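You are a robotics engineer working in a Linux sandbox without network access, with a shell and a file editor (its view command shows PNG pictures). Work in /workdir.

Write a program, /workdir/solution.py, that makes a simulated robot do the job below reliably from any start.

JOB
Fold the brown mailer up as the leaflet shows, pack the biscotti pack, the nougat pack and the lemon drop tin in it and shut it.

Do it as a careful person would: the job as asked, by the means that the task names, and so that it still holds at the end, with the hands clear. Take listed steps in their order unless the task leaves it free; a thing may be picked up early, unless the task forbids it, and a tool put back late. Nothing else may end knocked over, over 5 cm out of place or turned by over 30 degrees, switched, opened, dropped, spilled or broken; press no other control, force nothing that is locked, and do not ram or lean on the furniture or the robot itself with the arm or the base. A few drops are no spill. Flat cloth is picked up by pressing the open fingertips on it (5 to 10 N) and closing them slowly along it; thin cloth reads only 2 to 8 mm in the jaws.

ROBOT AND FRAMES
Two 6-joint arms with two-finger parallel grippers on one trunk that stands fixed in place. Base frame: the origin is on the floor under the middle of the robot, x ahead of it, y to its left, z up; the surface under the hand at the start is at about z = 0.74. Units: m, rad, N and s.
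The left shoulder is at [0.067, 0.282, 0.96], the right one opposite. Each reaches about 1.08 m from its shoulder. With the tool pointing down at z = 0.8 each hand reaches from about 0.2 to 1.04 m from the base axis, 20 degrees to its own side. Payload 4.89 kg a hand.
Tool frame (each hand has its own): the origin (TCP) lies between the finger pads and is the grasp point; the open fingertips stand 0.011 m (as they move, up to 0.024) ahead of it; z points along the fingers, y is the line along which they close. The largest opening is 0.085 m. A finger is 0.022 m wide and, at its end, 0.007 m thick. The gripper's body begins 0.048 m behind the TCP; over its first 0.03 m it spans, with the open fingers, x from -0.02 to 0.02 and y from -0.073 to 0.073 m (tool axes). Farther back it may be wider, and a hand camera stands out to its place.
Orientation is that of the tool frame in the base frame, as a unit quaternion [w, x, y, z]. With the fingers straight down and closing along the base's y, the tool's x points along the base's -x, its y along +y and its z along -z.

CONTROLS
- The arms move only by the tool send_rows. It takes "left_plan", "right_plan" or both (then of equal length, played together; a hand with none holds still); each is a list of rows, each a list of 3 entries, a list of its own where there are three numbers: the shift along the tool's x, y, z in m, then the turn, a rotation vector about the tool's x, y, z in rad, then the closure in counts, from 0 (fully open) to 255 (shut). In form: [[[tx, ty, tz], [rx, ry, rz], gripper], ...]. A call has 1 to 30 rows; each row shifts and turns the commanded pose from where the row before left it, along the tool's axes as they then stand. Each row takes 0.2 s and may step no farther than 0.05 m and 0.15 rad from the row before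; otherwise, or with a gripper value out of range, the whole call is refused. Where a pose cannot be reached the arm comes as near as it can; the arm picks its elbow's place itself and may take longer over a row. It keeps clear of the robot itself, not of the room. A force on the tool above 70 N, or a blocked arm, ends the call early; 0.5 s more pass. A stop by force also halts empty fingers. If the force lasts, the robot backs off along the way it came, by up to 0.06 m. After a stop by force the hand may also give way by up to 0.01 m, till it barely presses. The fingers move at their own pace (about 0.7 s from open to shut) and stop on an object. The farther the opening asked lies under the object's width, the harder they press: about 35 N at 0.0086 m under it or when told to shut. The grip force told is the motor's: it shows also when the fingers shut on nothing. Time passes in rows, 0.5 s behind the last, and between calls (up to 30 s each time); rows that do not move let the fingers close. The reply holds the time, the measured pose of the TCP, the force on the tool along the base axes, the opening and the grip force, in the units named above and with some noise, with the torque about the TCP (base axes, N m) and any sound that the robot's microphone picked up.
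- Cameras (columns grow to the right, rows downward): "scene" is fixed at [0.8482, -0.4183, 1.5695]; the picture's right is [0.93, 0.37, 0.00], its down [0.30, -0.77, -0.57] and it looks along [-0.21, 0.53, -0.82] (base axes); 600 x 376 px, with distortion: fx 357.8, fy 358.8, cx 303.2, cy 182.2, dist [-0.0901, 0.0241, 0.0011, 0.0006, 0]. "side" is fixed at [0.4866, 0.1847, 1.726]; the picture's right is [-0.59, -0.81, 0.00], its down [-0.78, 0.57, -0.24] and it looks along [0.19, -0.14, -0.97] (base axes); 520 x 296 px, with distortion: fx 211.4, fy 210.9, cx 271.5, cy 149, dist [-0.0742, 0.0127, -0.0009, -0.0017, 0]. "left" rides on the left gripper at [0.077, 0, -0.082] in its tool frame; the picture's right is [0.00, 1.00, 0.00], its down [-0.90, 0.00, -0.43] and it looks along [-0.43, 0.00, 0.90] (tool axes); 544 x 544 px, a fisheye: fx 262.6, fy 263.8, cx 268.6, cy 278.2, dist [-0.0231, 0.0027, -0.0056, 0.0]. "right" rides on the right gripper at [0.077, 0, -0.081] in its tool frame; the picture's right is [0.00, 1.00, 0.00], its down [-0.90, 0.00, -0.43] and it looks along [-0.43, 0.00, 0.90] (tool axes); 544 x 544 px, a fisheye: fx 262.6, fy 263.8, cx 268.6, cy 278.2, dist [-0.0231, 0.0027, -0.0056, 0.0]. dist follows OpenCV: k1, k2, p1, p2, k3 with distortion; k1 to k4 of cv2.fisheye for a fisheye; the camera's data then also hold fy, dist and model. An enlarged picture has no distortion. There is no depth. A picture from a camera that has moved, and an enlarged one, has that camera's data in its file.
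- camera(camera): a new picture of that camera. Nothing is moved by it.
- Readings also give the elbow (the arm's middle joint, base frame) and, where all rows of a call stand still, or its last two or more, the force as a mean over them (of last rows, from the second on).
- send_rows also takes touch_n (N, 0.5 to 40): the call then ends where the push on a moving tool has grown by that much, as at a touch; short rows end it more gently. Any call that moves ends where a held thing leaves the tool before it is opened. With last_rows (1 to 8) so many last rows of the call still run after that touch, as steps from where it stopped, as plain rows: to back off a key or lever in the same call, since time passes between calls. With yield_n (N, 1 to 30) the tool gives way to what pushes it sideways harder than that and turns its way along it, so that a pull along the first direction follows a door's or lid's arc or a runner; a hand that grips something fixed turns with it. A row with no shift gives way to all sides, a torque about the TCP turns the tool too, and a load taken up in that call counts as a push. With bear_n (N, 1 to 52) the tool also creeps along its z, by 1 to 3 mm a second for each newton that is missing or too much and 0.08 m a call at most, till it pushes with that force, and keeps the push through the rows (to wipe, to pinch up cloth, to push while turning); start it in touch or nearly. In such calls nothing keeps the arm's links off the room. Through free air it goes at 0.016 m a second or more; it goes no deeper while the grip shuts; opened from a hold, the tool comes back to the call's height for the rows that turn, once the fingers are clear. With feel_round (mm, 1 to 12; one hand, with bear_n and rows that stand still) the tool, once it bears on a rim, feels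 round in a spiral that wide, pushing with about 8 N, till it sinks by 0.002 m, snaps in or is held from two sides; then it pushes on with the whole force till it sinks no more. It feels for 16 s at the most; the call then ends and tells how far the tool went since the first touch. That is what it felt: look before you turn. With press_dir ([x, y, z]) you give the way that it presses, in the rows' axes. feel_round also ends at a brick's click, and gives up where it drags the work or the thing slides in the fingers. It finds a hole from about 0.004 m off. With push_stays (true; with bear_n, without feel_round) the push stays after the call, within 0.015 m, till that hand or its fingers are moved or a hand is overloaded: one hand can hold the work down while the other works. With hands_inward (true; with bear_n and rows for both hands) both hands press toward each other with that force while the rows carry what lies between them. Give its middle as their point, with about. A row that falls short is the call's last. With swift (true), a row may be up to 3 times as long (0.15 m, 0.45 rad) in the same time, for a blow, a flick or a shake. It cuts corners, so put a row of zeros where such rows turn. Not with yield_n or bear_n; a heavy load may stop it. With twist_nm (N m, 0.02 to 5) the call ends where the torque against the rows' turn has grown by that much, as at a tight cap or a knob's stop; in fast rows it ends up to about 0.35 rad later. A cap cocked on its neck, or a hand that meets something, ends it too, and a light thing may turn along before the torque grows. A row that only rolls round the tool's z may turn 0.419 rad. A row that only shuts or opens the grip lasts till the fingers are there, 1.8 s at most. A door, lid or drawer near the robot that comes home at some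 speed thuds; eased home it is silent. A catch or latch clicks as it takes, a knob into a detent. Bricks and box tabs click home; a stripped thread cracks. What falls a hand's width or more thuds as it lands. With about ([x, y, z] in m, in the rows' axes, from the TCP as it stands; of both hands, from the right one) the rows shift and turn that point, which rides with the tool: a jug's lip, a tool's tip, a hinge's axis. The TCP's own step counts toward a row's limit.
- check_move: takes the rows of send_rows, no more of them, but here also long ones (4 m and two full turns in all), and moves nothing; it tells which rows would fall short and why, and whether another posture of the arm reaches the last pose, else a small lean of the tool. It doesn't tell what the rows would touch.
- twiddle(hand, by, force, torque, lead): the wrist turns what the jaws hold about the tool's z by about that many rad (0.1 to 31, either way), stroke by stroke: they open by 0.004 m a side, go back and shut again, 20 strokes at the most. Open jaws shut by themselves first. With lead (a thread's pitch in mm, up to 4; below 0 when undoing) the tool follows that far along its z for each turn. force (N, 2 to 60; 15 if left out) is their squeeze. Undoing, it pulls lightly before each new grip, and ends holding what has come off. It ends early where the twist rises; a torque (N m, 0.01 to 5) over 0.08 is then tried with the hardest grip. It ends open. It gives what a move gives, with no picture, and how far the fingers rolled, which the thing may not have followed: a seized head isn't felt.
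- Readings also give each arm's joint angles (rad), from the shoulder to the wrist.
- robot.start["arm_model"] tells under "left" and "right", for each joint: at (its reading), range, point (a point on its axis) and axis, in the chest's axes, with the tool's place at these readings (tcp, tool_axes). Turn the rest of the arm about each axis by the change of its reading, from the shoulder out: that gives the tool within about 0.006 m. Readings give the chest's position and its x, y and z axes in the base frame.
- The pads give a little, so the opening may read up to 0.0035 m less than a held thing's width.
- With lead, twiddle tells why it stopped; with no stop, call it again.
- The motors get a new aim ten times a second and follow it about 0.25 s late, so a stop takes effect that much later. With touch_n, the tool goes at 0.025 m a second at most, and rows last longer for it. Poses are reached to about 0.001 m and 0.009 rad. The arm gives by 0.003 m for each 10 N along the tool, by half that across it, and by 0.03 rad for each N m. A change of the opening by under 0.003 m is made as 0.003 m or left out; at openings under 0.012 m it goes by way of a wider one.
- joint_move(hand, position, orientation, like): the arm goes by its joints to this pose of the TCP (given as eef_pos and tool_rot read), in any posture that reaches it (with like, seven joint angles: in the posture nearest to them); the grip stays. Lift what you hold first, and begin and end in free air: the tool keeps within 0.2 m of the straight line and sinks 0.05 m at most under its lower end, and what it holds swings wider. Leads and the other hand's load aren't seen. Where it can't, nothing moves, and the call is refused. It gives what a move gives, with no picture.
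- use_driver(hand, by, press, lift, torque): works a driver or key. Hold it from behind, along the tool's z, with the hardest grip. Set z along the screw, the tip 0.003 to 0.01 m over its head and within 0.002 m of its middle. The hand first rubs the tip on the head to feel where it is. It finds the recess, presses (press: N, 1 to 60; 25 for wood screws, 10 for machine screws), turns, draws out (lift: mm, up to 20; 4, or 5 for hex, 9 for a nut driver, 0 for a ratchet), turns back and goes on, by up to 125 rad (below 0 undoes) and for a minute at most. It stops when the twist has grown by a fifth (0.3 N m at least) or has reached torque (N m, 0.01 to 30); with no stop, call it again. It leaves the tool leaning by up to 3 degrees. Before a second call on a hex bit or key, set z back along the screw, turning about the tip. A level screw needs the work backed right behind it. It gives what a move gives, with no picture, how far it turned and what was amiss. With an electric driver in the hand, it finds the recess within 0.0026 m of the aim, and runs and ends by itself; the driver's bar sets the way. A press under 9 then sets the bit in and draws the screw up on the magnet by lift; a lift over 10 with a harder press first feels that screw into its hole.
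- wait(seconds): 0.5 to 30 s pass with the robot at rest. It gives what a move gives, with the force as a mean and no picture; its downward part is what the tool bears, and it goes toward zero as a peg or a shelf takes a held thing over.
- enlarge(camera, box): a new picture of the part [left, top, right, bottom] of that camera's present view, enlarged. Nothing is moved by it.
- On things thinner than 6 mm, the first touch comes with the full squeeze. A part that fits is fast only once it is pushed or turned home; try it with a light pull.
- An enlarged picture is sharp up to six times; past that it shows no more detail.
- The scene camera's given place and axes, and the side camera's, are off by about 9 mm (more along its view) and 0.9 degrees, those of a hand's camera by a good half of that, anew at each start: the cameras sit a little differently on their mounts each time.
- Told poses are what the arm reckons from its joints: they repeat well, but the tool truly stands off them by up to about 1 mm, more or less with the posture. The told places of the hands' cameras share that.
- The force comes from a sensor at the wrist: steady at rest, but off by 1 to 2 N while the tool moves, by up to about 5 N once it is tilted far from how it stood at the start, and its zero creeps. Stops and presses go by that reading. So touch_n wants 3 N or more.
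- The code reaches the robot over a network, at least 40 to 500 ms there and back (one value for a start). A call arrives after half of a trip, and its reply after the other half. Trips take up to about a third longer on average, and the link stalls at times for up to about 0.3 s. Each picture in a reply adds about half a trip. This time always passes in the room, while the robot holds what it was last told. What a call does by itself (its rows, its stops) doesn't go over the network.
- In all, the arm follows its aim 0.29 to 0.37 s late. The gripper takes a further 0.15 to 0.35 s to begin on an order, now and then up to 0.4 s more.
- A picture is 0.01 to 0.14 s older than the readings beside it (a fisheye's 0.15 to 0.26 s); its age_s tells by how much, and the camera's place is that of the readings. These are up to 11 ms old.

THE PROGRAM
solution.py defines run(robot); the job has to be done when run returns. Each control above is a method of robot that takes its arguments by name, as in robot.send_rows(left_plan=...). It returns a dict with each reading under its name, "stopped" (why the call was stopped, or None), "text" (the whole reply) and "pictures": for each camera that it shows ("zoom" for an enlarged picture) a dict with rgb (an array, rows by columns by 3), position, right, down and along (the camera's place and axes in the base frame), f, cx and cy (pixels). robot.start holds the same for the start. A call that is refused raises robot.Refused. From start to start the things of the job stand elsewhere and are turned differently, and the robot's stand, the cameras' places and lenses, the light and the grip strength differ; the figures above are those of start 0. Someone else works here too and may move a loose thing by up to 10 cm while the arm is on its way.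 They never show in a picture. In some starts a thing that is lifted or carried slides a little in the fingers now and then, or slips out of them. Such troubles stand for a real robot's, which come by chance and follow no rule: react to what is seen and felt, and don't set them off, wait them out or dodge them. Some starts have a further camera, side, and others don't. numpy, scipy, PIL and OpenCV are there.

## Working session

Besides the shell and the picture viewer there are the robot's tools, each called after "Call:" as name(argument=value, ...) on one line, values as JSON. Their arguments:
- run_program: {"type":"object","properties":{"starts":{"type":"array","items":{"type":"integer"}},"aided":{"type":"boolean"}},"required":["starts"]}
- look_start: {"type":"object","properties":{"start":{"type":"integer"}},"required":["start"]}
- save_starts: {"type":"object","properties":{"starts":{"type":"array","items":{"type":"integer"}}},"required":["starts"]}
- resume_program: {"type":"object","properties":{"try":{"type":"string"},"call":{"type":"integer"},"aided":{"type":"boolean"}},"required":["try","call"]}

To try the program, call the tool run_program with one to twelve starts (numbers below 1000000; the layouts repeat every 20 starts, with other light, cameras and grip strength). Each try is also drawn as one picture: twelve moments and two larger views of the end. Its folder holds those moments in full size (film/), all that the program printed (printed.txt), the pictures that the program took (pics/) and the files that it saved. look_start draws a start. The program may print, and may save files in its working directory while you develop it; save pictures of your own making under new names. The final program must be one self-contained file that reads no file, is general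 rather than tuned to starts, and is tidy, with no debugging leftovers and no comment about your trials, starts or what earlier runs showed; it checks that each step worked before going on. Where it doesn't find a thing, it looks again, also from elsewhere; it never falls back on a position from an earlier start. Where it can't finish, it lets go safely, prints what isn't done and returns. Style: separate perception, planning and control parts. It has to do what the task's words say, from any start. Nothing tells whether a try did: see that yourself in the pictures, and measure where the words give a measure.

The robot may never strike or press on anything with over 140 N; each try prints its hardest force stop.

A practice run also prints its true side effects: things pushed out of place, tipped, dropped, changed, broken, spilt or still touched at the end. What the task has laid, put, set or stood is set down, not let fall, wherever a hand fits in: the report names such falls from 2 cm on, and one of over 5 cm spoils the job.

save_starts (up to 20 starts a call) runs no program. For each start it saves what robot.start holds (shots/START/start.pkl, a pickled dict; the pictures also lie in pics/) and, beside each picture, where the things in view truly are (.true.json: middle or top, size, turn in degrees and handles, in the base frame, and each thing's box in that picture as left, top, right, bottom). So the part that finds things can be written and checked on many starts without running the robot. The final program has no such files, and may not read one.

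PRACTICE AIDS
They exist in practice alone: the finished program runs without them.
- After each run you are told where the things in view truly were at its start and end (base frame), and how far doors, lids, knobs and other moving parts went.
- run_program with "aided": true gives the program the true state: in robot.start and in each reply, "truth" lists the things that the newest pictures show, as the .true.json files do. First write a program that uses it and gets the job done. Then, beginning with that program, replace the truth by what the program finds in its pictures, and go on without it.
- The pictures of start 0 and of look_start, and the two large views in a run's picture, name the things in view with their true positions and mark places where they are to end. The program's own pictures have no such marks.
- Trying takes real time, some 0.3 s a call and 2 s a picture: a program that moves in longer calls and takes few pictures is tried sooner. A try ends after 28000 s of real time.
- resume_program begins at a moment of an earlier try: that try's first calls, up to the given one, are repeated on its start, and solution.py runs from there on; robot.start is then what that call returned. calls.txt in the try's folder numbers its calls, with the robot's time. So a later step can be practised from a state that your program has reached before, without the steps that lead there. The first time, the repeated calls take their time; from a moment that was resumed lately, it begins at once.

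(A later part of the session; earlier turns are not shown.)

```bash
cd /workdir && cat dev/core.py
```

```text
import numpy as np
import cv2
from scipy.spatial.transform import Rotation

LEFT, RIGHT = "left", "right"
HANDS = (LEFT, RIGHT)
X, Y, Z = np.eye(3)
OPEN, SHUT = 85.0, 0.0


def unit(v):
    v = np.asarray(v, float)
    return v / np.linalg.norm(v)


def sin(deg):
    return np.sin(np.radians(deg))


def cos(deg):
    return np.cos(np.radians(deg))


def turn(axis, deg):
    return Rotation.from_rotvec(unit(axis) * np.radians(deg)).as_matrix()


def wrap(deg, period=360.0):
    return (deg + period / 2) % period - period / 2


def other(hand):
    return RIGHT if hand == LEFT else LEFT


def axes(fingers, camera):
    """Tool axes with z along `fingers` and x (the camera's side) nearest to `camera`."""
    z = unit(fingers)
    x = unit(np.asarray(camera, float) - z * np.dot(camera, z))
    return np.column_stack([x, np.cross(z, x), z])


def leaning(toward, deg):
    """Direction of fingers that point down while the hand leans toward a side."""
    return -cos(deg) * Z - sin(deg) * unit(toward)


def tip_ahead(opening):
    """How far the fingertips stand ahead of the TCP at this opening."""
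    return 11.0 + 0.935 * (np.sqrt(57.1 ** 2 - (opening / 2 - 4.9) ** 2) - 43.0)


class Pose:
    """TCP place (mm), tool axes and jaw opening (mm) in the base frame."""

    def __init__(self, p, R, opening):
        self.p, self.R, self.opening = np.array(p, float), np.array(R, float), float(opening)

    def shifted(self, by):
        return Pose(self.p + by, self.R, self.opening)

    def opened(self, opening):
        return Pose(self.p, self.R, opening)

    def tip(self):
        return self.p + self.R[:, 2] * tip_ahead(self.opening)


class Frame:
    """An upright frame on the table."""

    def __init__(self, origin, yaw):
        self.origin, self.yaw, self.R = np.array(origin, float), float(yaw), turn(Z, yaw)

    def point(self, p):
        return self.origin + np.asarray(p, float) @ self.R.T

    def local(self, p):
        return (np.asarray(p, float) - self.origin) @ self.R

    def pose(self, at, R, opening=SHUT, finger=(0, 0, 0)):
        """The pose that puts a spot of the hand (tool axes, from between the fingertips) at a place."""
        R = self.R @ R
        return Pose(self.point(at) - R @ (np.array(finger, float) + [0, 0, tip_ahead(opening)]), R, opening)


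class Arms:
    """Turns absolute poses into rows and keeps track of the commanded poses."""

    def __init__(self, robot):
        self.robot, self.reply = robot, robot.start
        self.aim = {}
        for hand in HANDS:
            self.aim[hand] = self.measured(hand)
            self.aim[hand].opening = SHUT if self.opening(hand) < 3 else min(OPEN, self.opening(hand))

    def measured(self, hand):
        w, x, y, z = self.reply[hand + "_tool_rot"]
        return Pose(np.array(self.reply[hand + "_eef_pos"]) * 1000, Rotation.from_quat([x, y, z, w]).as_matrix(),
                    self.opening(hand))

    def opening(self, hand):
        return self.reply[hand + "_opening"] * 1000

    def force(self, hand):
        return np.array(self.reply[hand + "_contact_force"])

    def resync(self, hand):
        self.aim[hand] = self.measured(hand).opened(self.aim[hand].opening)

    @staticmethod
    def between(a, b, step, swing):
        rv = Rotation.from_matrix(a.R.T @ b.R).as_rotvec()
        n = max(1, int(np.ceil(max(np.linalg.norm(b.p - a.p) / step, np.linalg.norm(rv) / swing))))
        return [Pose(a.p + (b.p - a.p) * k / n, a.R @ Rotation.from_rotvec(rv * k / n).as_matrix(), b.opening)
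                for k in range(1, n + 1)]

    def track(self, hand, way, step, swing):
        poses = [self.aim[hand]]
        for pose in [way] if isinstance(way, Pose) else way:
            poses += self.between(poses[-1], pose, step, swing)
        return poses

    @staticmethod
    def rows(poses):
        return [[(a.R.T @ (b.p - a.p) / 1000).tolist(), Rotation.from_matrix(a.R.T @ b.R).as_rotvec().tolist(),
                 int(round(255 * (1 - np.clip(b.opening / OPEN, 0, 1))))] for a, b in zip(poses, poses[1:])]

    def move(self, ways, step=40.0, swing=0.14, **options):
        """Moves one or both hands through their poses; tells whether they got to the end."""
        tracks = {hand: self.track(hand, way, step, swing) for hand, way in ways.items()}
        length = max(len(t) for t in tracks.values())
        for t in tracks.values():
            t += [t[-1]] * (length - len(t))
        for k in range(0, length - 1, 30):
            parts = {hand: t[k:k + 31] for hand, t in tracks.items()}
            self.reply = self.robot.send_rows(**{h + "_plan": self.rows(t) for h, t in parts.items()}, **options)
            for hand, part in parts.items():
                self.aim[hand] = part[-1]
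                if self.reply["stopped"]:
                    self.resync(hand)
            if self.reply["stopped"]:
                return False
        return True

    def go(self, hand, way, **options):
        return self.move({hand: way}, **options)

    def shift(self, hand, by, **options):
        return self.go(hand, self.aim[hand].shifted(by), **options)

    def grip(self, hand, opening):
        return self.go(hand, self.aim[hand].opened(opening))

    def touch(self, hand, by, newton=3.0):
        """Moves slowly until the hand meets something; tells whether it did."""
        return not self.shift(hand, by, touch_n=newton)

    def arrive(self, hand, way, **options):
        """Moves through free air and takes the pose reached as the new reference."""
        way = [way] if isinstance(way, Pose) else list(way)
        done = self.go(hand, way + way[-1:], **options)
        self.resync(hand)
        return done

    def bear(self, hand, by, direction, newton, rows):
        """Shifts the hand while it keeps pushing along a direction."""
        a = self.aim[hand]
        poses = [a.shifted(np.asarray(by) * k / rows) for k in range(rows + 1)]
        self.reply = self.robot.send_rows(**{hand + "_plan": self.rows(poses)}, bear_n=newton, push_stays=True,
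                                          press_dir=(a.R.T @ unit(direction)).tolist())
        self.resync(hand)
```

```bash
cd /workdir && cat dev/fold.py
```

```text
HALF_X, HALF_Y, CARD, WALL = 98.2, 54.0, 2.8, 57.7
SIDE = {LEFT: -1.0, RIGHT: 1.0}


class Crease:
    """A fold line with the direction in which its panel lies when flat and the one to which it rises."""

    def __init__(self, origin, out, up=Z):
        self.origin, self.out, self.up = np.array(origin, float), unit(out), unit(up)

    def along(self, deg):
        return cos(deg) * self.out + sin(deg) * self.up

    def behind(self, deg):
        return sin(deg) * self.out - cos(deg) * self.up

    def at(self, deg, radius, off=0.0):
        return self.origin + radius * self.along(deg) + off * self.behind(deg)


def pad(R, opening, toward):
    """The middle of the tip of that finger's pad which stands on the given side."""
    return np.array([0, np.sign(R[:, 1] @ toward) * opening / 2, 0])


def corner(R, toward):
    """The spot of the shut fingertips that stands out most toward a direction."""
    d = R.T @ unit(toward)
    return np.array([11 * np.clip(d[0] * 6, -1, 1), 5 * np.clip(d[1] * 6, -1, 1), 0])


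def hold(arms, hand, box, at, R, newton, opening=SHUT):
    low = corner(R, -Z) * [1, opening == SHUT, 0]
    arms.arrive(hand, [box.pose([*at, 110], R, opening, low), box.pose([*at, 20], R, opening, low)])
    arms.go(hand, box.pose([*at, CARD + 1], R, opening, low), step=8)
    arms.bear(hand, np.zeros(3), -Z, newton, 5)


def let_go(arms, hand, up=110):
    arms.shift(hand, 35 * Z, step=12)
    arms.resync(hand)
    arms.shift(hand, (up - 20) * Z)


def prise(arms, hand, box, crease, length, newton, camera, stages, opening=OPEN):
    R = axes(leaning(crease.out, np.degrees(4.6 / opening)), camera)
    finger = pad(R, opening, crease.out)
    start = crease.at(0, length + 6) * [1, 1, 0]
    arms.arrive(hand, [box.pose(start + 90 * Z, R, opening, finger), box.pose(start + 7 * Z, R, opening, finger)])
    idle = arms.force(hand)[2]
    arms.touch(hand, -14 * Z); show(arms, box, 'touch', hand)
    for _ in range(6):
        arms.go(hand, [arms.aim[hand].shifted(-0.6 * Z)] * 3); show(arms, box, 'settle', hand)
        if arms.force(hand)[2] - idle > 1.2: break
    arms.shift(hand, box.R @ (-7 * crease.out), step=2.5); show(arms, box, 'slid', hand)
    arms.bear(hand, np.zeros(3), box.R @ -crease.out, newton, 5)
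    show(arms, box, 'edge', hand)
    for a, b in zip((0,) + stages, stages):
        by = crease.at(b, length) - crease.at(a, length)
        arms.bear(hand, box.R @ by, box.R @ -crease.along((a + b) / 2), newton, int(max(3, np.linalg.norm(by) / 7)))
    show(arms, box, 'lifted', hand)
    arms.shift(hand, box.R @ crease.along(stages[-1]) * 30, step=10)
    arms.resync(hand)


def cradle(box, crease, length, deg, slope, camera, opening, overlap=14.0, off=CARD / 2):
    """The pose in which the outer finger, rising at `slope`, carries a panel's end."""
    R = axes(-crease.along(slope), camera)
    tip = crease.at(deg, length, off) - overlap * crease.along(max(deg, slope))
    return box.pose(tip, R, opening, pad(R, opening, crease.behind(slope)))


def pinch(box, crease, deg, radius, camera, opening=SHUT):
    R = axes(-crease.along(deg), camera)
    return box.pose(crease.at(deg, radius), R, SHUT).opened(opening)


def carried(pose, old, new):
    """The pose that keeps its place on a thing which moves from one frame to another."""
    return Pose(new.point(old.local(pose.p)), new.R @ old.R.T @ pose.R, pose.opening)


def steps(a, b, size):
    return np.linspace(a, b, int(np.ceil(abs(b - a) / size)) + 1)[1:]


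def swung(box, crease, pose, deg):
    """The pose turned about a fold line."""
    Q, centre = turn(box.R @ np.cross(crease.out, crease.up), deg), box.point(crease.origin)
    return Pose(centre + Q @ (pose.p - centre), Q @ pose.R, pose.opening)


FRONT = Crease([0, -HALF_Y, CARD / 2], -Y)
BACK = Crease([0, HALF_Y, CARD / 2], Y)


def front_grip(box, hand, deg=90, x=25, opening=SHUT, lean=0):
    s = SIDE[hand]
    R = axes(-cos(lean) * FRONT.along(deg) - sin(lean) * s * X, s * X)
    return box.pose(FRONT.at(deg, 36) + s * x * X, R).opened(opening)


def under_lid(box, hand, deg, x, r):
    s = SIDE[hand]
    d, b = leaning(s * X, 45), BACK.behind(deg)
    y = -s * unit(b - d * (b @ d))
    R = np.column_stack([np.cross(y, d), y, d])
    return box.pose(BACK.at(deg, r, CARD / 2) + s * x * X + (87 - x) * b * (d @ b) / abs(d[0]), R, OPEN, [0, -s * OPEN / 2, 0])


def grip_front(arms, hand, box, deg):
    g = front_grip(box, hand, deg, 50, 40, 18)
    arms.arrive(hand, [g.shifted(-120 * g.R[:, 2]), g.shifted(-45 * g.R[:, 2])])
    arms.go(hand, g, step=15); arms.grip(hand, SHUT)
    arms.go(hand, [front_grip(box, hand, d, 50, SHUT, 18) for d in steps(deg - 0.01, 90, 4)])


def push_ear(arms, hand, box, wall, deg, to=148, again=False, wait=0):
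    s = SIDE[hand]
    stages = [0, 60, 90, 115, 140, 160]
    outward, backward, wall_deg = {FRONT: ([35, 35, 35, 30, 22, 15], [12, 3, 0, -3, -8, -14], [deg] * 6),
                                   BACK: ([40, 40, 35, 25, 15, 10], [15, -5, -25, -30, -35, -35], deg + np.array([0, 8, 12, 8, -1, -7]))}[wall]
    def at(a, off=CARD / 2):
        out, back, tilt = (np.interp(a, stages, v) for v in (outward, backward, wall_deg))
        ear = Crease(wall.at(tilt, 28) + s * 94.8 * X, s * X, -wall.behind(tilt))
        R = axes(-wall.along(tilt) - np.tan(np.radians(out)) * s * X - np.tan(np.radians(back)) * wall.behind(tilt), s * X)
        return box.pose(ear.at(a, 37, off), R, SHUT, corner(R, -ear.behind(a)))
    start = at(0, 18)
    arms.go(hand, [start.shifted(-90 * start.R[:, 2] + 50 * Z), start.shifted(-45 * start.R[:, 2]), start], step=25)
    arms.go(hand, [at(e) for e in steps(0, to, 10)]); show(arms, box, 'ear', hand)
    if again: arms.go(hand, [at(e) for e in steps(to, 60, 10)] + [at(e) for e in steps(60, to, 10)])
    if wait: arms.robot.wait(seconds=wait)
    last = at(80, 25)
    arms.go(hand, [at(e) for e in steps(to, 80, 14)] + [last, last.shifted(-70 * last.R[:, 2])])


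def lid_grip(box, hand, deg=90, opening=SHUT):
    s = SIDE[hand]
    upright = box.pose(BACK.at(90, 142) + s * 56 * X, axes(leaning(s * X, 45), s * X))
    return swung(box, BACK, upright, deg - 90).opened(opening)


def grip_lid(arms, hand, box, deg):
    g = lid_grip(box, hand, deg, OPEN)
    arms.arrive(hand, [g.shifted(-110 * g.R[:, 2]), g.shifted(-50 * g.R[:, 2])])
    arms.go(hand, g, step=15); arms.grip(hand, SHUT)
    arms.go(hand, [lid_grip(box, hand, d) for d in steps(deg - 0.01, 90, 4)] + [lid_grip(box, hand).shifted(-1.0 * Z)])


def withdraw(arms, hand, opening=40, by=110):
    arms.grip(hand, opening); arms.shift(hand, -by * arms.aim[hand].R[:, 2])


def side_crease(hand):
    return Crease([SIDE[hand] * HALF_X, 0, CARD / 2], SIDE[hand] * X)


def raise_side(arms, hand, box, hoist):
    side, holder = side_crease(hand), other(hand)
    def grip(deg, slope, opening=SHUT):
        root = side.at(deg, 58) + 7 * side.along((deg + slope) / 2)
        return box.pose(root + 28 * side.along(slope), axes(-side.along(slope) + 0.14 * Y, -Y)).opened(opening)
    low, g = cradle(box, side, 121.3, 11.5, 45, -Y, 40, 25), arms.aim[holder]
    out = box.R @ side.out
    arms.move({holder: g.shifted(box.R @ hoist), hand: low.shifted(45 * out + 70 * Z)}, step=25)
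    arms.arrive(hand, low.shifted(45 * out)); arms.go(hand, low, step=10); show(arms, box, 'under', hand)
    arms.go(holder, g, step=12); show(arms, box, 'down', hand)
    arms.go(hand, grip(13, 45, 40), step=5)
    arms.grip(hand, SHUT); assert arms.opening(hand) > 1.5
    for a, b in ((13, 50), (50, 92)):
        arms.go(hand, [grip(d, np.interp(d, [13, 92], [45, 95])) for d in steps(a, b, 5)]); show(arms, box, f'side{b}', hand)
    arms.go(hand, [grip(d, d + 3) for d in steps(92, 62, 7)])
    withdraw(arms, hand, 50, 60); show(arms, box, f'sidefree', hand)


def straddle(box, hand, x, z, opening, lean=45, y=-6):
    return box.pose([SIDE[hand] * (x + opening / 2), y, z], axes(leaning(-Y, lean), -Y), opening)


def presser(box, hand, z, y=13):
    s = SIDE[hand]
    R = axes(-Z + 1.43 * s * X + 0.42 * Y, -Y - 0.3 * s * X)
    return box.pose([s * 93.5, y, z], R, SHUT, corner(R, -Z))


def roll(arms, hand, box):
    at = lambda x, z, w: straddle(box, hand, x, z, w, 10, 0)
    arms.arrive(hand, [at(215, 130, 80), at(215, 68, 80)])
    arms.go(hand, [at(165, 82, 80), at(110, 96, 80)], step=12)
    arms.go(hand, [at(92, 90, 80), at(78, 76, 80), at(71, 62, 80), at(70, 52, 80)], step=8); show(arms, box, 'A', hand)
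    for x, z, w in ((66, 46, 40), (65, 28, 37), (65, 13, 37), (72, 13, 30), (78, 13, 23), (84, 13, 17), (88, 13, 13)):
        arms.go(hand, at(x, z, w), step=3); show(arms, box, f'C{z} {w}', hand)
    arms.go(hand, straddle(box, hand, 88, 33, 13, 45, 3), step=6); show(arms, box, 'leant', hand)
    arms.go(hand, straddle(box, hand, 94.7, 33, SHUT, 45, 3)); show(arms, box, 'clamp', hand)


def square_front(arms, hand, box):
    s = SIDE[hand]
    R = axes(leaning(-Y + 0.5 * s * X, 25), s * X)
    at = lambda deg, off: box.pose(FRONT.at(deg, 48, off) + s * 25 * X, R, SHUT, corner(R, Y))
    arms.arrive(hand, [at(80, 25).shifted(130 * Z), at(80, 12)])
    arms.go(hand, [at(80, 0), at(93, 1.4)], step=3); show(arms, box, 'square', hand)


def fold_front(arms, box, look):
    hold(arms, LEFT, box, (-5, 12), axes(leaning([-1, 0.6, 0], 42), [-1, -1, 0]), 38)
    front = Crease([25, -HALF_Y, CARD / 2], -Y)
    prise(arms, RIGHT, box, front, WALL, 15, X, (10, 22, 35, 48), 50)
    box = look()
    s = cradle(box, front, WALL, 19, 58, X, 36)
    arms.arrive(RIGHT, [s.shifted(box.R @ [0, -25, 50]), s.shifted(box.R @ [0, -25, 0])])
    arms.go(RIGHT, [cradle(box, front, WALL, d, 58, X, 36) for d in (19, 30, 40, 50, 58)], step=6)
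    arms.go(RIGHT, pinch(box, front, 58, 36, X, 36), step=3); arms.grip(RIGHT, 0); show(arms, box, 'pinched', RIGHT); assert arms.opening(RIGHT) > 1.5
    let_go(arms, LEFT); arms.go(LEFT, box.pose([-200, 0, 200], axes(-Z, -Y)))
    arms.go(RIGHT, [pinch(box, front, d, 38, X) for d in steps(58, 142, 7)]); arms.robot.wait(seconds=10); show(arms, box, 'over', RIGHT)
    arms.go(RIGHT, [pinch(box, front, d, 38, X) for d in steps(142, 90, 7)])
    return box


def fold_back(arms, box):
    g = arms.aim[RIGHT]
    low = under_lid(box, LEFT, 7.5, 72, 169)
    arms.move({RIGHT: [g.shifted(box.R @ [0, 5, 55]), g.shifted(box.R @ [0, 19, 110])], LEFT: low.shifted(box.R @ [-40, 0, 70])}, step=20)
    arms.arrive(LEFT, low.shifted(box.R @ [-40, 0, 0]))
    arms.go(LEFT, low, step=10); show(arms, box, 'under', LEFT)
    arms.go(RIGHT, [g.shifted(box.R @ [0, 5, 55]), g], step=15); show(arms, box, 'down', LEFT)
    arms.grip(RIGHT, 30); arms.shift(RIGHT, 60 * Z)
    hold(arms, RIGHT, box, (0, -10), axes(leaning([1, -0.6, 0], 20), [0, -1, 0]), 30); show(arms, box, 'held', RIGHT)
    arms.go(LEFT, [under_lid(box, LEFT, d, np.interp(d, [7.5, 90], [72, 62]), np.interp(d, [7.5, 90], [169, 148])) for d in steps(7.5, 90, 5)]); show(arms, box, 'up', LEFT)
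    arms.shift(LEFT, box.R @ [0, 41, 0], step=15); arms.grip(LEFT, 0); arms.shift(LEFT, 1.5 * Z); show(arms, box, 'pinch', LEFT); assert arms.opening(LEFT) > 1.5
    let_go(arms, RIGHT); arms.go(RIGHT, box.pose([250, -50, 200], axes(-Z, -Y)))
    g = arms.aim[LEFT]
    arms.go(LEFT, [swung(box, BACK, g, d) for d in steps(0, 53, 6)]); show(arms, box, 'over', LEFT)
    arms.go(LEFT, [swung(box, BACK, g, d) for d in steps(53, -15, 6)]); withdraw(arms, LEFT, 50, 70); show(arms, box, 'free', LEFT)


def clicked(arms):
    return "click" in arms.reply["text"]


def lock(arms, hand, box, square):
    helper, s = other(hand), SIDE[hand]
    withdraw(arms, helper, 40, 90); arms.go(helper, arms.aim[helper].shifted(box.R @ [0, -70, 10]).opened(SHUT))
    if square:
        square_front(arms, helper, box); arms.shift(helper, box.R @ [0, -15, 0], step=8); arms.shift(helper, 60 * Z)
    p = presser(box, hand, 72)
    arms.go(helper, [p.shifted(box.R @ [-s * 130, -20, 60]), p.shifted(box.R @ [-s * 40, -5, 20])], step=25)
    arms.arrive(helper, p); arms.go(helper, presser(box, hand, 62), step=3)
    for n in (15, 25, 35, 45, 52):
        arms.bear(helper, np.zeros(3), -Z, n, 6); show(arms, box, f'n{n}', helper)
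        if clicked(arms): break
    arms.grip(hand, 13); show(arms, box, 'eased', helper); arms.grip(hand, SHUT)
    arms.shift(helper, 35 * Z, step=8); arms.resync(helper); arms.shift(helper, box.R @ [-s * 150, -20, 80]); show(arms, box, 'off', helper)


LID = Crease([0, 55.5, 59.1], Z, -Y)


def tuck_crease(lid):
    return Crease(LID.at(lid, 104.7), LID.along(lid), -LID.behind(lid))


def top_grip(box, hand, lid, radius=92, opening=SHUT):
    s = SIDE[hand]
    return swung(box, LID, box.pose(LID.at(0, radius) + s * 30 * X, axes(leaning(s * X, 20), s * X)), lid).opened(opening)


def grip_top(arms, hand, box, lid, radius=92):
    g = top_grip(box, hand, lid, radius, 50)
    travel(arms, hand, g.shifted(-85 * g.R[:, 2]))
    arms.go(hand, g, step=20); arms.grip(hand, SHUT)


def push_wing(arms, hand, box, lid, to=152, wait=7):
    s = SIDE[hand]
    wing = Crease(LID.at(0, 66) + s * 86.9 * X, s * X, -Y)
    def at(a, off=CARD / 2):
        out, fwd = (np.interp(a, [0, 45, 90, 115, 140, 160], v) for v in ([40, 40, 40, 35, 30, 24], [-12, -5, 10, 25, 35, 40]))
        R = axes(-Z - np.tan(np.radians(out)) * s * X + np.tan(np.radians(fwd)) * Y, s * X)
        return swung(box, LID, box.pose(wing.at(a, 37, off), R, SHUT, corner(R, -wing.behind(a))), lid)
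    start = at(0, 20)
    travel(arms, hand, start.shifted(-50 * start.R[:, 2])); arms.go(hand, start, step=25)
    arms.go(hand, [at(e) for e in steps(0, to, 10)]); show(arms, box, 'wing', hand)
    arms.robot.wait(seconds=wait)
    last = at(80, 22)
    arms.go(hand, [at(e) for e in steps(to, 80, 12)] + [last, last.shifted(-80 * last.R[:, 2])]); show(arms, box, 'wingfree', hand)


def hold_rim(arms, hand, box, newton=18):
    s = SIDE[hand]
    R = axes(leaning(s * X, 22), s * X)
    at = lambda x, z: box.pose([s * x, -15, z], R, SHUT, [-4, 0, 0])
    arms.arrive(hand, [at(190, 150), at(135, 75), at(99.6, 68)])
    arms.go(hand, at(99.6, 61.5), step=3); arms.bear(hand, np.zeros(3), -Z, newton, 5)


def fold_tuck(arms, hand, box, lid, to=112, back=-36):
    g = top_grip(box, hand, 0, 104.7 + 17)
    at = lambda lid, tuck: swung(box, LID, swung(box, tuck_crease(0), g, tuck), lid)
    arms.grip(hand, 20); arms.go(hand, at(lid, 0).opened(20), step=15); arms.grip(hand, SHUT); show(arms, box, 'tuckpinch', hand)
    assert arms.go(hand, [at(np.interp(t, [0, to], [lid, back]), t) for t in steps(0, to, 7)]); show(arms, box, 'tuck', hand)
    arms.robot.wait(seconds=6)
    arms.go(hand, [at(np.interp(t, [68, to], [lid, back]), t) for t in steps(to, 68, 7)])
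    withdraw(arms, hand, 40, 60); show(arms, box, 'tuckfree', hand)


def on_lid(box, hand, lid, lean, opening, radius=80):
    """The pose in which the far fingertip bears on the lid's outside."""
    R = axes(leaning(-Y, lean), SIDE[hand] * X)
    return box.pose(LID.at(lid, radius, -1.0), R, opening, pad(R, opening, Y))


def astride(box, hand, lid, tuck, opening=None):
    """The pose with one fingertip on the lid and the other on the tuck flap."""
    span = tuck_crease(lid).at(tuck, 32, -1.0) - LID.at(lid, 80, -1.0)
    return on_lid(box, hand, lid, np.degrees(np.arctan2(-span[2], -span[1])), opening or np.linalg.norm(span))


def close_lid(arms, hand, box, lid, tuck):
    at = lambda *a: on_lid(box, hand, *a)
    start = at(lid - 10, -22, OPEN)
    travel(arms, hand, start.shifted(-60 * start.R[:, 2]), 960); arms.go(hand, start, step=15)
    arms.go(hand, [at(d, np.interp(d, [-20, 42], [-22, -18]), OPEN) for d in steps(lid - 10, 42, 5)]); show(arms, box, 'lid42', hand)
    assert np.linalg.norm(arms.force(hand)) < 15
    first = astride(box, hand, 42, tuck - 6)
    arms.go(hand, [astride(box, hand, 42, tuck - 6, w) for w in steps(OPEN, first.opening, 4)]); show(arms, box, 'near', hand)
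    for a, b in ((tuck - 6, 85), (85, 114)):
        arms.go(hand, [astride(box, hand, 42, t) for t in steps(a, b, 9)]); show(arms, box, f'tuck{b}', hand)
    for a, b in ((42, 58), (58, 67)):
        arms.go(hand, [astride(box, hand, d, 114) for d in steps(a, b, 3)]); show(arms, box, f'lid{b}', hand)
    arms.robot.snap()
    w = arms.aim[hand].opening
    arms.go(hand, [at(67 + 4 * k / 8, 42 - 5 * k, w) for k in range(1, 9)]); show(arms, box, 'turned', hand)
    arms.go(hand, [at(72, 0, v) for v in steps(w, 46, 4)])
    for d in (78, 84, 88, 90, 92, 94):
        arms.go(hand, at(d, 0, 46), step=3); show(arms, box, f'lid{d}', hand)
        if np.linalg.norm(arms.force(hand)) > 25: break


def travel(arms, hand, pose, height=1010):
    """Goes up, across and down to a pose."""
    up = lambda p: p.shifted(max(0, height - p.tip()[2]) * Z)
    return arms.arrive(hand, [up(arms.aim[hand]), up(pose), pose])


def pack(arms, hand, box, name, width, height, spot, camera):
    def grasp():
        t = arms.robot.T[name]; p = np.array([*t['centre'][:2], 0.74]) * 1000
        d = turn(Z, t['yaw']) @ X if 'pack' in name else -X
        d = d * np.sign(d @ [-1, -SIDE[hand], 0])
        return Frame(p, 0).pose([0, 0, height - 12], axes(-Z, d), width).opened(min(OPEN, width + 34))
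    g = grasp(); travel(arms, hand, g.shifted(100 * Z))
    for _ in range(4):
        g = grasp(); arms.arrive(hand, g.shifted(35 * Z)); hit = arms.touch(hand, -35 * Z, 4); arms.robot.camera(camera=hand)
        off = np.linalg.norm(grasp().p - g.p); log('   down', name, hit, off)
        if off < 3 and not hit: break
        arms.shift(hand, 45 * Z)
    arms.grip(hand, width + 4); arms.grip(hand, width - 3); log('   grip', name, arms.opening(hand), arms.reply[hand + '_finger_force'])
    arms.robot.wait(seconds=0.6); f0 = arms.force(hand); assert arms.shift(hand, 100 * Z, step=20); arms.robot.wait(seconds=0.6); log('   weight', arms.force(hand) - f0, arms.opening(hand))
    put = box.pose([spot[0], spot[1], spot[2] + height - 12 + 2], axes(-Z, camera), width).opened(width - 3)
    assert travel(arms, hand, put.shifted(70 * Z)); arms.robot.camera(camera=hand); log('   held', box.local(np.array(arms.robot.T[name]['centre']) * 1000), arms.robot.T[name]['yaw'])
    arms.go(hand, put, step=12); show(arms, box, 'put', hand)
    arms.grip(hand, width + 6); arms.shift(hand, 250 * Z, step=25); show(arms, box, 'packed', hand); log('   at', box.local(np.array(arms.robot.T[name]['centre']) * 1000))
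    assert np.linalg.norm(box.local(arms.robot.frame().origin)) < 8
```

```bash
cd /workdir && cat dev/dbg.py dev/mk.sh dev/lg.sh dev/lg2.sh dev/mont.py dev/offline.py; tail -40 solution.py; cat dev/geom.py
```

```text
# ---- DEBUG ----
np.set_printoptions(precision=1, suppress=True, linewidth=220)
_log = open('log.txt', 'w')
def log(*a): print(*a, file=_log, flush=True)
SHORT = {'left': 'L', 'right': 'R', 'front': 'f', 'back': 'b', 'ear': 'E', 'wall': '', 'outer': 'out', 'inner': 'in', 'top': 'top', 'lid': 'lid', 'wing': 'W', 'tuck': 'tuck', 'flap': ''}
class Spy:
    def __init__(s, robot):
        s.r = robot; s.T = {}; s.n = 0; s.start = robot.start; s.Refused = robot.Refused; s.seen = set(); s.note(robot.start)
    def note(s, r):
        if r.get('truth'):
            s.seen = set()
            for t in r['truth']:
                n = t['name'].replace('brown mailer ', ''); s.T[n] = t; s.seen.add(n)
    def __getattr__(s, name):
        def f(**k):
            r = getattr(s.r, name)(**k); s.n += 1; s.note(r)
            if r.get('stopped') and 'as much as' not in r['stopped']: log('  STOP', s.n, r['stopped'][:200])
            for line in r.get('text', '').split('\n'):
                if any(w in line for w in ('sound', 'heard', 'short', 'click')) and line != r.get('stopped'): log('  NOTE', s.n, line[:200])
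            return r
        return f
    def frame(s):
        t = s.T['brown mailer']; return Frame([t['centre'][0] * 1000, t['centre'][1] * 1000, 740], t['yaw'])
    def angles(s):
        return ' '.join(''.join(SHORT[w] for w in n.split()) + f"={t['now']:.0f}" for n, t in sorted(s.T.items()) if 'now' in t and abs(t['now']) > 1.5 and n in s.seen)
    def snap(s, cam='scene', size=300, z=40):
        c = s.cams[cam] if hasattr(s, 'cams') else None
        if c is None: return s.camera(camera=cam)
        p = s.frame().point([0, 20, z]) / 1000 - c['position']; d = p @ c['along']
        u, v = c['f'] * (p @ c['right']) / d + c['cx'], c['f'] * (p @ c['down']) / d + c['cy']; w = c['f'] * size / 1000 / d
        H, W = c['rgb'].shape[:2]
        return s.enlarge(camera=cam, box=[int(max(0, u - w)), int(max(0, v - w * .62)), int(min(W, u + w)), int(min(H, v + w * .62))])
def spy(robot):
    S = Spy(robot); P = robot.start.get('pictures') or {}
    S.cams = {c: (P[c] if c in P else S.camera(camera=c)['pictures'][c]) for c in ('scene', 'side')}
    return S
def show(arms, B, tag, hand=None):
    S = arms.robot; out = f'{S.n:3d} {tag:10s}'
    for h in ([hand, other(hand)] if hand else []):
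        out += f" {h[0].upper()}"
        if h == hand: out += f"{B.local(arms.measured(h).tip())} w{arms.opening(h):.0f} "
        out += f"F{B.R.T @ arms.force(h)}"
    if 'brown mailer' in S.T:
        f = S.frame(); t = S.T['brown mailer']
        out += f" box{B.local(f.origin)[:2].round()} {wrap(f.yaw - B.yaw):.0f}" + (f" tilt{t['tilt']}" if t['tilt'] else '') + ('' if 'brown mailer' in S.seen else '?')
    log(out, '|', S.angles())
#!/bin/bash
cd /workdir; cat dev/core.py dev/fold.py dev/dbg.py - > solution.py
#!/bin/bash
cat $(/workdir/dev/last.sh)/log.txt | sed 's/  */ /g; s/\[ /[/g; s/ \]/]/g; s/\. / /g; s/\.\]/]/g' | cut -c1-${1:-200}
#!/bin/bash
/workdir/dev/lg.sh ${1:-200} | sed 's/Lin=.. //; s/Rin=.. //; s/[LR]out=.. //g; s/[LR]top=.. *//g; s/L[fb]E=.. //g'
import sys,glob,cv2,numpy as np,subprocess
# mont.py [run|-] pattern cols width [slice]
run=sys.argv[1]
if run=='-': run=subprocess.check_output('/workdir/dev/last.sh').decode().strip()
else: run=glob.glob(f'/workdir/runs/{run}*')[0]
fs=sorted(glob.glob(f'{run}/{sys.argv[2]}'),key=lambda f:(int(''.join(c for c in f.split('/')[-1].split('_')[0] if c.isdigit()) or 0),f))
if len(sys.argv)>5: fs=eval('fs['+sys.argv[5]+']')
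cols=int(sys.argv[3]); w=int(sys.argv[4]); ims=[]
for f in fs:
    im=cv2.imread(f); im=cv2.resize(im,(w,int(im.shape[0]*w/im.shape[1])),interpolation=cv2.INTER_AREA if w<im.shape[1] else cv2.INTER_CUBIC)
    cv2.putText(im,f.split('/')[-1][:-4],(3,14),0,0.45,(0,255,255)); ims.append(im)
rows=[]
for i in range(0,len(ims),cols):
    r=ims[i:i+cols]; h=max(a.shape[0] for a in r)
    r=[np.pad(a,((0,h-a.shape[0]),(0,0),(0,0))) for a in r]+[np.zeros((h,w,3),np.uint8)]*(cols-len(r)); rows.append(np.hstack(r))
cv2.imwrite('/workdir/tmp/a.png',np.vstack(rows)); print(len(fs),'pictures')
"""offline helpers (dev only)"""
import json,glob,pickle,time,sys
for _f in sorted(glob.glob('/workdir/src/[a-d]_*.py')): exec(open(_f).read())
np.set_printoptions(precision=1,suppress=True,linewidth=200)
def pic(path):
    d=json.load(open(path+'.json')); d['rgb']=cv2.imread(path+'.png')[:,:,::-1].copy(); return d
def truth0(s):
    T={}
    for f in glob.glob(f'/workdir/shots/{s%20}/pics/*.true.json'):
        for t in json.load(open(f))['things']: T[t['name'].replace('brown mailer','mailer')]=t
    return T
def err(st,t,per=360): return np.array([st['x']-t['centre'][0]*1000,st['y']-t['centre'][1]*1000,wrap(st['yaw']-t['yaw'],per)])
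def draw(v,items,reach=4,zoom=1):
    im=cv2.resize(v.lens['rgb'][:,:,::-1],None,fx=zoom,fy=zoom,interpolation=cv2.INTER_CUBIC); P=lambda p:tuple(np.round(((p+.5)*zoom-.5)*8).astype(int).tolist())
    for sh,st in items:
        m=cv2.resize(v.cover(sh,st),None,fx=zoom,fy=zoom,interpolation=cv2.INTER_NEAREST); cv2.drawContours(im,cv2.findContours(m,cv2.RETR_LIST,cv2.CHAIN_APPROX_NONE)[0],-1,(0,255,0),1)
        for p in v.edges(sh,st,reach)[2]: cv2.circle(im,P(p),8,(0,0,255),-1,shift=3)
    return im
            s.seen = set()
            for t in r['truth']:
                n = t['name'].replace('brown mailer ', ''); s.T[n] = t; s.seen.add(n)
    def __getattr__(s, name):
        def f(**k):
            r = getattr(s.r, name)(**k); s.n += 1; s.note(r)
            if r.get('stopped') and 'as much as' not in r['stopped']: log('  STOP', s.n, r['stopped'][:200])
            for line in r.get('text', '').split('\n'):
                if any(w in line for w in ('sound', 'heard', 'short', 'click')) and line != r.get('stopped'): log('  NOTE', s.n, line[:200])
            return r
        return f
    def frame(s):
        t = s.T['brown mailer']; return Frame([t['centre'][0] * 1000, t['centre'][1] * 1000, 740], t['yaw'])
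    def angles(s):
        return ' '.join(''.join(SHORT[w] for w in n.split()) + f"={t['now']:.0f}" for n, t in sorted(s.T.items()) if 'now' in t and abs(t['now']) > 1.5 and n in s.seen)
    def snap(s, cam='scene', size=300, z=40):
        c = s.cams[cam] if hasattr(s, 'cams') else None
        if c is None: return s.camera(camera=cam)
        p = s.frame().point([0, 20, z]) / 1000 - c['position']; d = p @ c['along']
        u, v = c['f'] * (p @ c['right']) / d + c['cx'], c['f'] * (p @ c['down']) / d + c['cy']; w = c['f'] * size / 1000 / d
        H, W = c['rgb'].shape[:2]
        return s.enlarge(camera=cam, box=[int(max(0, u - w)), int(max(0, v - w * .62)), int(min(W, u + w)), int(min(H, v + w * .62))])
def spy(robot):
    S = Spy(robot); P = robot.start.get('pictures') or {}
    S.cams = {c: (P[c] if c in P else S.camera(camera=c)['pictures'][c]) for c in ('scene', 'side')}
    return S
def show(arms, B, tag, hand=None):
    S = arms.robot; out = f'{S.n:3d} {tag:10s}'
    for h in ([hand, other(hand)] if hand else []):
        out += f" {h[0].upper()}"
        if h == hand: out += f"{B.local(arms.measured(h).tip())} w{arms.opening(h):.0f} "
        out += f"F{B.R.T @ arms.force(h)}"
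    if 'brown mailer' in S.T:
        f = S.frame(); t = S.T['brown mailer']
        out += f" box{B.local(f.origin)[:2].round()} {wrap(f.yaw - B.yaw):.0f}" + (f" tilt{t['tilt']}" if t['tilt'] else '') + ('' if 'brown mailer' in S.seen else '?')
    log(out, '|', S.angles())
def run(robot):
    S = spy(robot); A = Arms(S); B = S.frame(); A.aim[RIGHT].opening = 0
    close_lid(A, LEFT, B, -19, 64); S.wait(seconds=8); show(A, B, 'held', LEFT); S.snap()
    A.shift(LEFT, 120 * Z, step=10); let_go(A, RIGHT); show(A, B, 'free', LEFT); A.shift(RIGHT, B.R @ [150, -150, 50]); S.wait(seconds=8); S.snap(); show(A, B, 'end', LEFT)
"""offline clearance model (dev only)"""
import numpy as np, cv2
exec(open('/workdir/dev/core.py').read())
def _box(c,h,R=np.eye(3)): return ('b',np.array(c,float),np.array(h,float),R)
def _link(a,b,hx,t,sg):
    a=np.array([0,sg*a[0],a[1]]);b=np.array([0,sg*b[0],b[1]]);z=unit(b-a)
    return _box((a+b)/2,[hx,t,np.linalg.norm(b-a)/2+t*.7],np.column_stack([X,np.cross(z,X),z]))
def hand_parts(w):
    T=tip_ahead(w); P={}; a=np.degrees(np.arcsin(37.6/57.1)-np.arcsin((w/2-4.9)/57.1))
    K=(30.6+31.5*cos(a)+4.1*sin(a), -138.4+54.9+31.5*sin(a)-4.1*cos(a))
    for sg,n in ((1,'+'),(-1,'-')):
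        P['tip'+n]=_box([0,sg*(w/2+3.5),T-19],[11,3.5,19])
        P['fing'+n]=_link((w/2+6,T-34),(w/2+25,T-51),8,5.5,sg)
        P['inner'+n]=_link((w/2+7.8,T-45),(12.7,-77),19,5.5,sg)
        P['outer'+n]=_link((w/2+25,T-51),K,13.5,5.5,sg)
        P['knuck'+n]=_link(K,(30.6,-83.5),10,6,sg)
    P['palm']=_box([0,0,-74],[20,22,11]); P['body']=('c',np.array([0,0,-135.]),np.array([38,57.]),np.eye(3))
    P['wrist']=('c',np.array([0,0,-240.]),np.array([42,50.]),np.eye(3))
    P['plug']=_box([-48,0,-112],[15,17,19]); P['cam']=_box([82,0,-95],[14,14,14],turn(Y,-25.5)); P['stalk']=_box([58,0,-118],[22,5,6],turn(Y,-25))
    return P
def sdf(part,pts):
    k,c,h,R=part; q=(pts-c)@R
    d=np.abs(q)-h if k=='b' else np.stack([np.hypot(q[:,0],q[:,1])-h[0],np.abs(q[:,2])-h[1]],1)
    return np.linalg.norm(np.maximum(d,0),axis=1)+np.minimum(d.max(1),0)
def surf(part,n=6):
    k,c,h,R=part
    if k=='c': return np.array([[h[0]*cos(a),h[0]*sin(a),z] for a in range(0,360,20) for z in np.linspace(-h[1],h[1],n)])+c
    g=np.stack(np.meshgrid(*[np.linspace(-1,1,3)]*3),-1).reshape(-1,3); return (g*h)@R.T+c
def _fill(poly,res=2.5):
    poly=np.array(poly,np.float32); lo,hi=poly.min(0),poly.max(0)
    g=[(u,v) for u in np.arange(lo[0],hi[0],res*1.6) for v in np.arange(lo[1],hi[1],res*1.6) if cv2.pointPolygonTest(poly,(float(u),float(v)),False)>=0]
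    for a,b in zip(poly,np.roll(poly,-1,0)): g+=[tuple(a+(b-a)*t) for t in np.linspace(0,1,int(np.linalg.norm(b-a)/res)+2)]
    return np.array(g)
rect=lambda u1,v0,v1:[(0,v0),(u1,v0),(u1,v1),(0,v1)]
SH={k:_fill(p) for k,p in dict(base=[(-98,-54),(98,-54),(98,54),(-98,54)],wall=rect(57.7,-94.8,94.8),ear=[(0,3),(0,56),(26,54),(50,40),(50,5)],out=rect(58,-54,54),top=rect(7,-52,52),inn=[(0,-50),(56.3,-48),(59.3,-38),(59.3,38),(56.3,48),(0,50)],lid=rect(104.7,-86.9,86.9),wing=[(0,2),(15,7),(33,23),(49,48),(49,80),(0,98)],tuck=[(0,-82),(33,-82),(46,-76),(51,-62),(51,62),(46,76),(33,82),(0,82)]).items()}
def card(**A):
    g=lambda k:A.get(k,A.get(k[1:],0) if k[0] in 'LR' else 0); o={}; h=1.4*Z
    put=lambda n,s,O,U,V:o.__setitem__(n,O+SH[s][:,:1]*U+SH[s][:,1:]*V)
    put('base','base',h,X,Y)
    for n,out in (('f',-Y),('b',Y)):
        t=g(n); U=cos(t)*out+sin(t)*Z; N=-sin(t)*out+cos(t)*Z; O=54*out+h; put(n,'wall',O,U,X)
        for sn,s in (('L',-1),('R',1)):
            e=g(sn+n+'E'); put(sn+n+'E','ear',O+s*94.8*X,cos(e)*s*X+sin(e)*N,U)
    t+=g('lid'); O=O+57.7*U; U=cos(t)*Y+sin(t)*Z; N=-sin(t)*Y+cos(t)*Z; put('lid','lid',O,U,X)
    for sn,s in (('L',-1),('R',1)):
        e=g(sn+'W'); put(sn+'W','wing',O+s*86.9*X,cos(e)*s*X+sin(e)*N,U)
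    t+=g('tuck'); put('tuck','tuck',O+104.7*U,cos(t)*Y+sin(t)*Z,X)
    for sn,s in (('L',-1),('R',1)):
        O=s*98.2*X+h; t=0
        for n,sh,L in (('out','out',58),('top','top',7),('in','inn',0)):
            t+=g(sn+n); U=cos(t)*s*X+sin(t)*Z; put(sn+n,sh,O,U,Y); O=O+L*U
    return o
def clear(pose,C,lim=8,skip=()):
    """pairs nearer than lim (mm, to the card's face)"""
    res=[]; parts=hand_parts(pose.opening)
    for n,pts in C.items():
        q=(pts-pose.p)@pose.R
        for k,p in parts.items():
            if any(k.startswith(a) and n==b for a,b in skip): continue
            d=sdf(p,q).min()-1.4
            if d<lim: res.append((round(d,1),k,n))
    for k,p in parts.items():
        d=(surf(p)@pose.R.T+pose.p)[:,2].min()
        if d<lim: res.append((round(d,1),k,'table'))
    return sorted(res)
def apart(a,b):
    A=hand_parts(a.opening);B=hand_parts(b.opening)
    return min((round(sdf(p,(surf(q)@b.R.T+b.p-a.p)@a.R).min()),k,l) for k,p in A.items() for l,q in B.items())
def fmt(r,n=4): return ' '.join(f'{k}/{p}:{d:.0f}' for d,k,p in r[:n])
```

```bash
cd /workdir && ls runs | tail -12; ls runs/$(ls runs | tail -1); cat tmp/t2.py; ls tmp; cat shots/18/pics/000_scene.true.json | head -80
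```

```text
038_start18
039_start18
040_start18
041_start18
042_start18
043_start18
044_start18
045_start18
046_start18
047_start18
048_start18
049_start18
calls.txt
film
film.png
log.txt
pics
printed.txt
solution.py
exec(open('/workdir/dev/offline.py').read())
ims=[]
for s in range(20):
    T=truth0(s); t0=time.time(); M={c:np.zeros(6) for c in HANDS}
    V=[View(pic(f'shots/{s}/pics/000_{c}'),M[c]) for c in HANDS]
    bare,top=table_top(V,740)
    sc,st=search(MAILER,V,740,grown(top,60)); st,d,q=fit(MAILER,st,V,dict(x=20,y=20,yaw=5),(20,14,9,6,4,3,3),list(M.values()))
    tb=Table(V,740,st); goods={}
    for g in GOODS: goods[g]=fit(g,search(g,V,740,top&~tb.fixed)[1],V,dict(x=10,y=10,yaw=10))[0]
    W=choose_workplace(tb,740); path=blank_path(tb,frame_of(st),W); zone=zone_of_work(path)
    im=np.zeros((*GRID_SIZE,3),np.uint8); im[tb.top]=(90,60,40); im[zone]+=np.uint8((0,50,0)); im[tb.fixed]=(200,200,200); im[footprint(MAILER,st)>0]=(40,90,140)
    cv2.drawContours(im,cv2.findContours(footprint(MAILER,state_of(W)),cv2.RETR_EXTERNAL,1)[0],-1,(0,255,255),1)
    out=f'{s} W{W.origin[:2]} room {tb.to_fixed(W.point(MAILER.rim)).min():.0f} n{len(path)} '
    for g,c in zip(GOODS,((0,0,255),(255,100,0),(0,255,255))):
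        im[footprint(g,goods[g])>0]=np.array(c)//2; assert abs(err(goods[g],T[g.name])[:2]).max()<10,(s,g.name)
        if (zone&(footprint(g,goods[g])>0)).any():
            goods[g]=state_of(parking_place(tb,zone,g,goods)); im[footprint(g,goods[g])>0]=c
    p=path
    for _ in range(4):
        c,k=first_stroke(tb,p); out+=f'{c}x{len(k)} '
        if len(k)==len(p) or not k: break
        p=blank_path(tb,k[-1],W)
    print(out); im=im[::-1,::-1][40:245,55:385].copy(); cv2.putText(im,str(s),(2,14),0,.5,(0,255,255),1); ims.append(im)
cv2.imwrite('tmp/a.png',np.vstack([np.hstack(ims[i:i+5]) for i in range(0,20,5)]))
a.png
c.py
col.py
ear.py
log.txt
m0.png
m1.png
ov.py
r012.png
r014.png
run.py
t1.py
t2.py
top.py
w.py
{"time_s": 0.0, "things": [{"name": "brown mailer", "centre": [0.635, -0.072, 0.741], "size": [0.196, 0.108, 0.003], "yaw": -94.0, "tilt": 0, "foot_top_z": [0.74, 0.743], "box": [286, 202, 367, 272]}, {"name": "biscotti pack", "centre": [0.548, 0.277, 0.751], "size": [0.115, 0.038, 0.022], "yaw": -170.0, "tilt": 0, "foot_top_z": [0.74, 0.762], "box": [344, 135, 384, 157]}, {"name": "brown mailer inside", "top": [0.639, -0.072, 0.743], "size": [0.152, 0.081], "yaw": -94.0}, {"name": "nougat pack", "centre": [0.763, 0.211, 0.749], "size": [0.115, 0.03, 0.018], "yaw": 21.0, "tilt": 0, "foot_top_z": [0.74, 0.758], "box": [399, 177, 442, 195]}, {"name": "lemon drop tin", "centre": [0.506, -0.341, 0.75], "size": [0.046, 0.046, 0.021], "yaw": -153.0, "tilt": 0, "foot_top_z": [0.74, 0.761], "box": [204, 273, 225, 296]}, {"name": "brown mailer left inner wall", "centre": [0.648, 0.119, 0.741], "handles": [[0.649, 0.14, 0.741]], "moves": "turns", "axis": [1.0, -0.07, 0.0], "pivot": [0.646, 0.091, 0.741], "now": 0.0, "shut_open": [90.0, 0.0], "box": [347, 178, 388, 205]},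 {"name": "brown mailer left wall top", "centre": [0.646, 0.088, 0.741], "moves": "turns", "axis": [1.0, -0.07, 0.0], "pivot": [0.645, 0.084, 0.741], "now": 0.0, "shut_open": [90.0, 0.0], "box": [346, 188, 379, 206]}, {"name": "brown mailer right front ear", "centre": [0.545, -0.185, 0.741], "handles": [[0.548, -0.203, 0.741]], "moves": "turns", "axis": [-1.0, 0.07, 0.0], "pivot": [0.545, -0.161, 0.741], "now": -0.0, "shut_open": [90.0, 0.0], "box": [261, 236, 286, 260]}, {"name": "brown mailer left front ear", "centre": [0.561, 0.052, 0.741], "handles": [[0.567, 0.07, 0.741]], "moves": "turns", "axis": [1.0, -0.07, 0.0], "pivot": [0.558, 0.029, 0.741], "now": -0.0, "shut_open": [90.0, 0.0], "box": [316, 185, 341, 202]}, {"name": "brown mailer left outer wall", "centre": [0.643, 0.055, 0.741], "moves": "turns", "axis": [1.0, -0.07, 0.0], "pivot": [0.641, 0.026, 0.741], "now": -0.0, "shut_open": [90.0, 0.0], "box": [333, 188, 380, 220]}, {"name": "brown mailer right outer wall", "centre": [0.626, -0.199, 0.741], "moves": "turns", "axis": [-1.0, 0.07, 0.0], "pivot": [0.628, -0.17, 0.741], "now": -0.0, "shut_open": [90.0, 0.0], "box": [270, 248, 322, 290]}, {"name": "brown mailer right wall top", "centre": [0.624, -0.231, 0.741], "moves": "turns", "axis": [-1.0, 0.07, 0.0], "pivot": [0.624, -0.228, 0.741], "now": 0.0, "shut_open": [90.0, 0.0], "box": [270, 265, 305, 290]}, {"name": "brown mailer front wall", "centre": [0.552, -0.066, 0.741], "moves": "turns", "axis": [0.07, 1.0, 0.0], "pivot": [0.581, -0.068, 0.741], "now": 0.0, "shut_open": [90.0, 0.0], "box": [269, 193, 332, 248]}, {"name": "brown mailer right inner wall", "centre": [0.622, -0.263, 0.741], "handles": [[0.62, -0.284, 0.741]], "moves": "turns", "axis": [-1.0, 0.07, 0.0], "pivot": [0.624, -0.235, 0.741], "now":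 0.0, "shut_open": [90.0, 0.0], "box": [253, 267, 304, 309]}, {"name": "brown mailer left back ear", "centre": [0.724, 0.041, 0.741], "handles": [[0.722, 0.059, 0.741]], "moves": "turns", "axis": [1.0, -0.07, 0.0], "pivot": [0.725, 0.017, 0.741], "now": 0.0, "shut_open": [90.0, 0.0], "box": [368, 210, 390, 231]}, {"name": "brown mailer right back ear", "centre": [0.708, -0.196, 0.741], "handles": [[0.703, -0.214, 0.741]], "moves": "turns", "axis": [-1.0, 0.07, 0.0], "pivot": [0.712, -0.172, 0.741], "now": 0.0, "shut_open": [90.0, 0.0], "box": [312, 272, 343, 296]}]}
```

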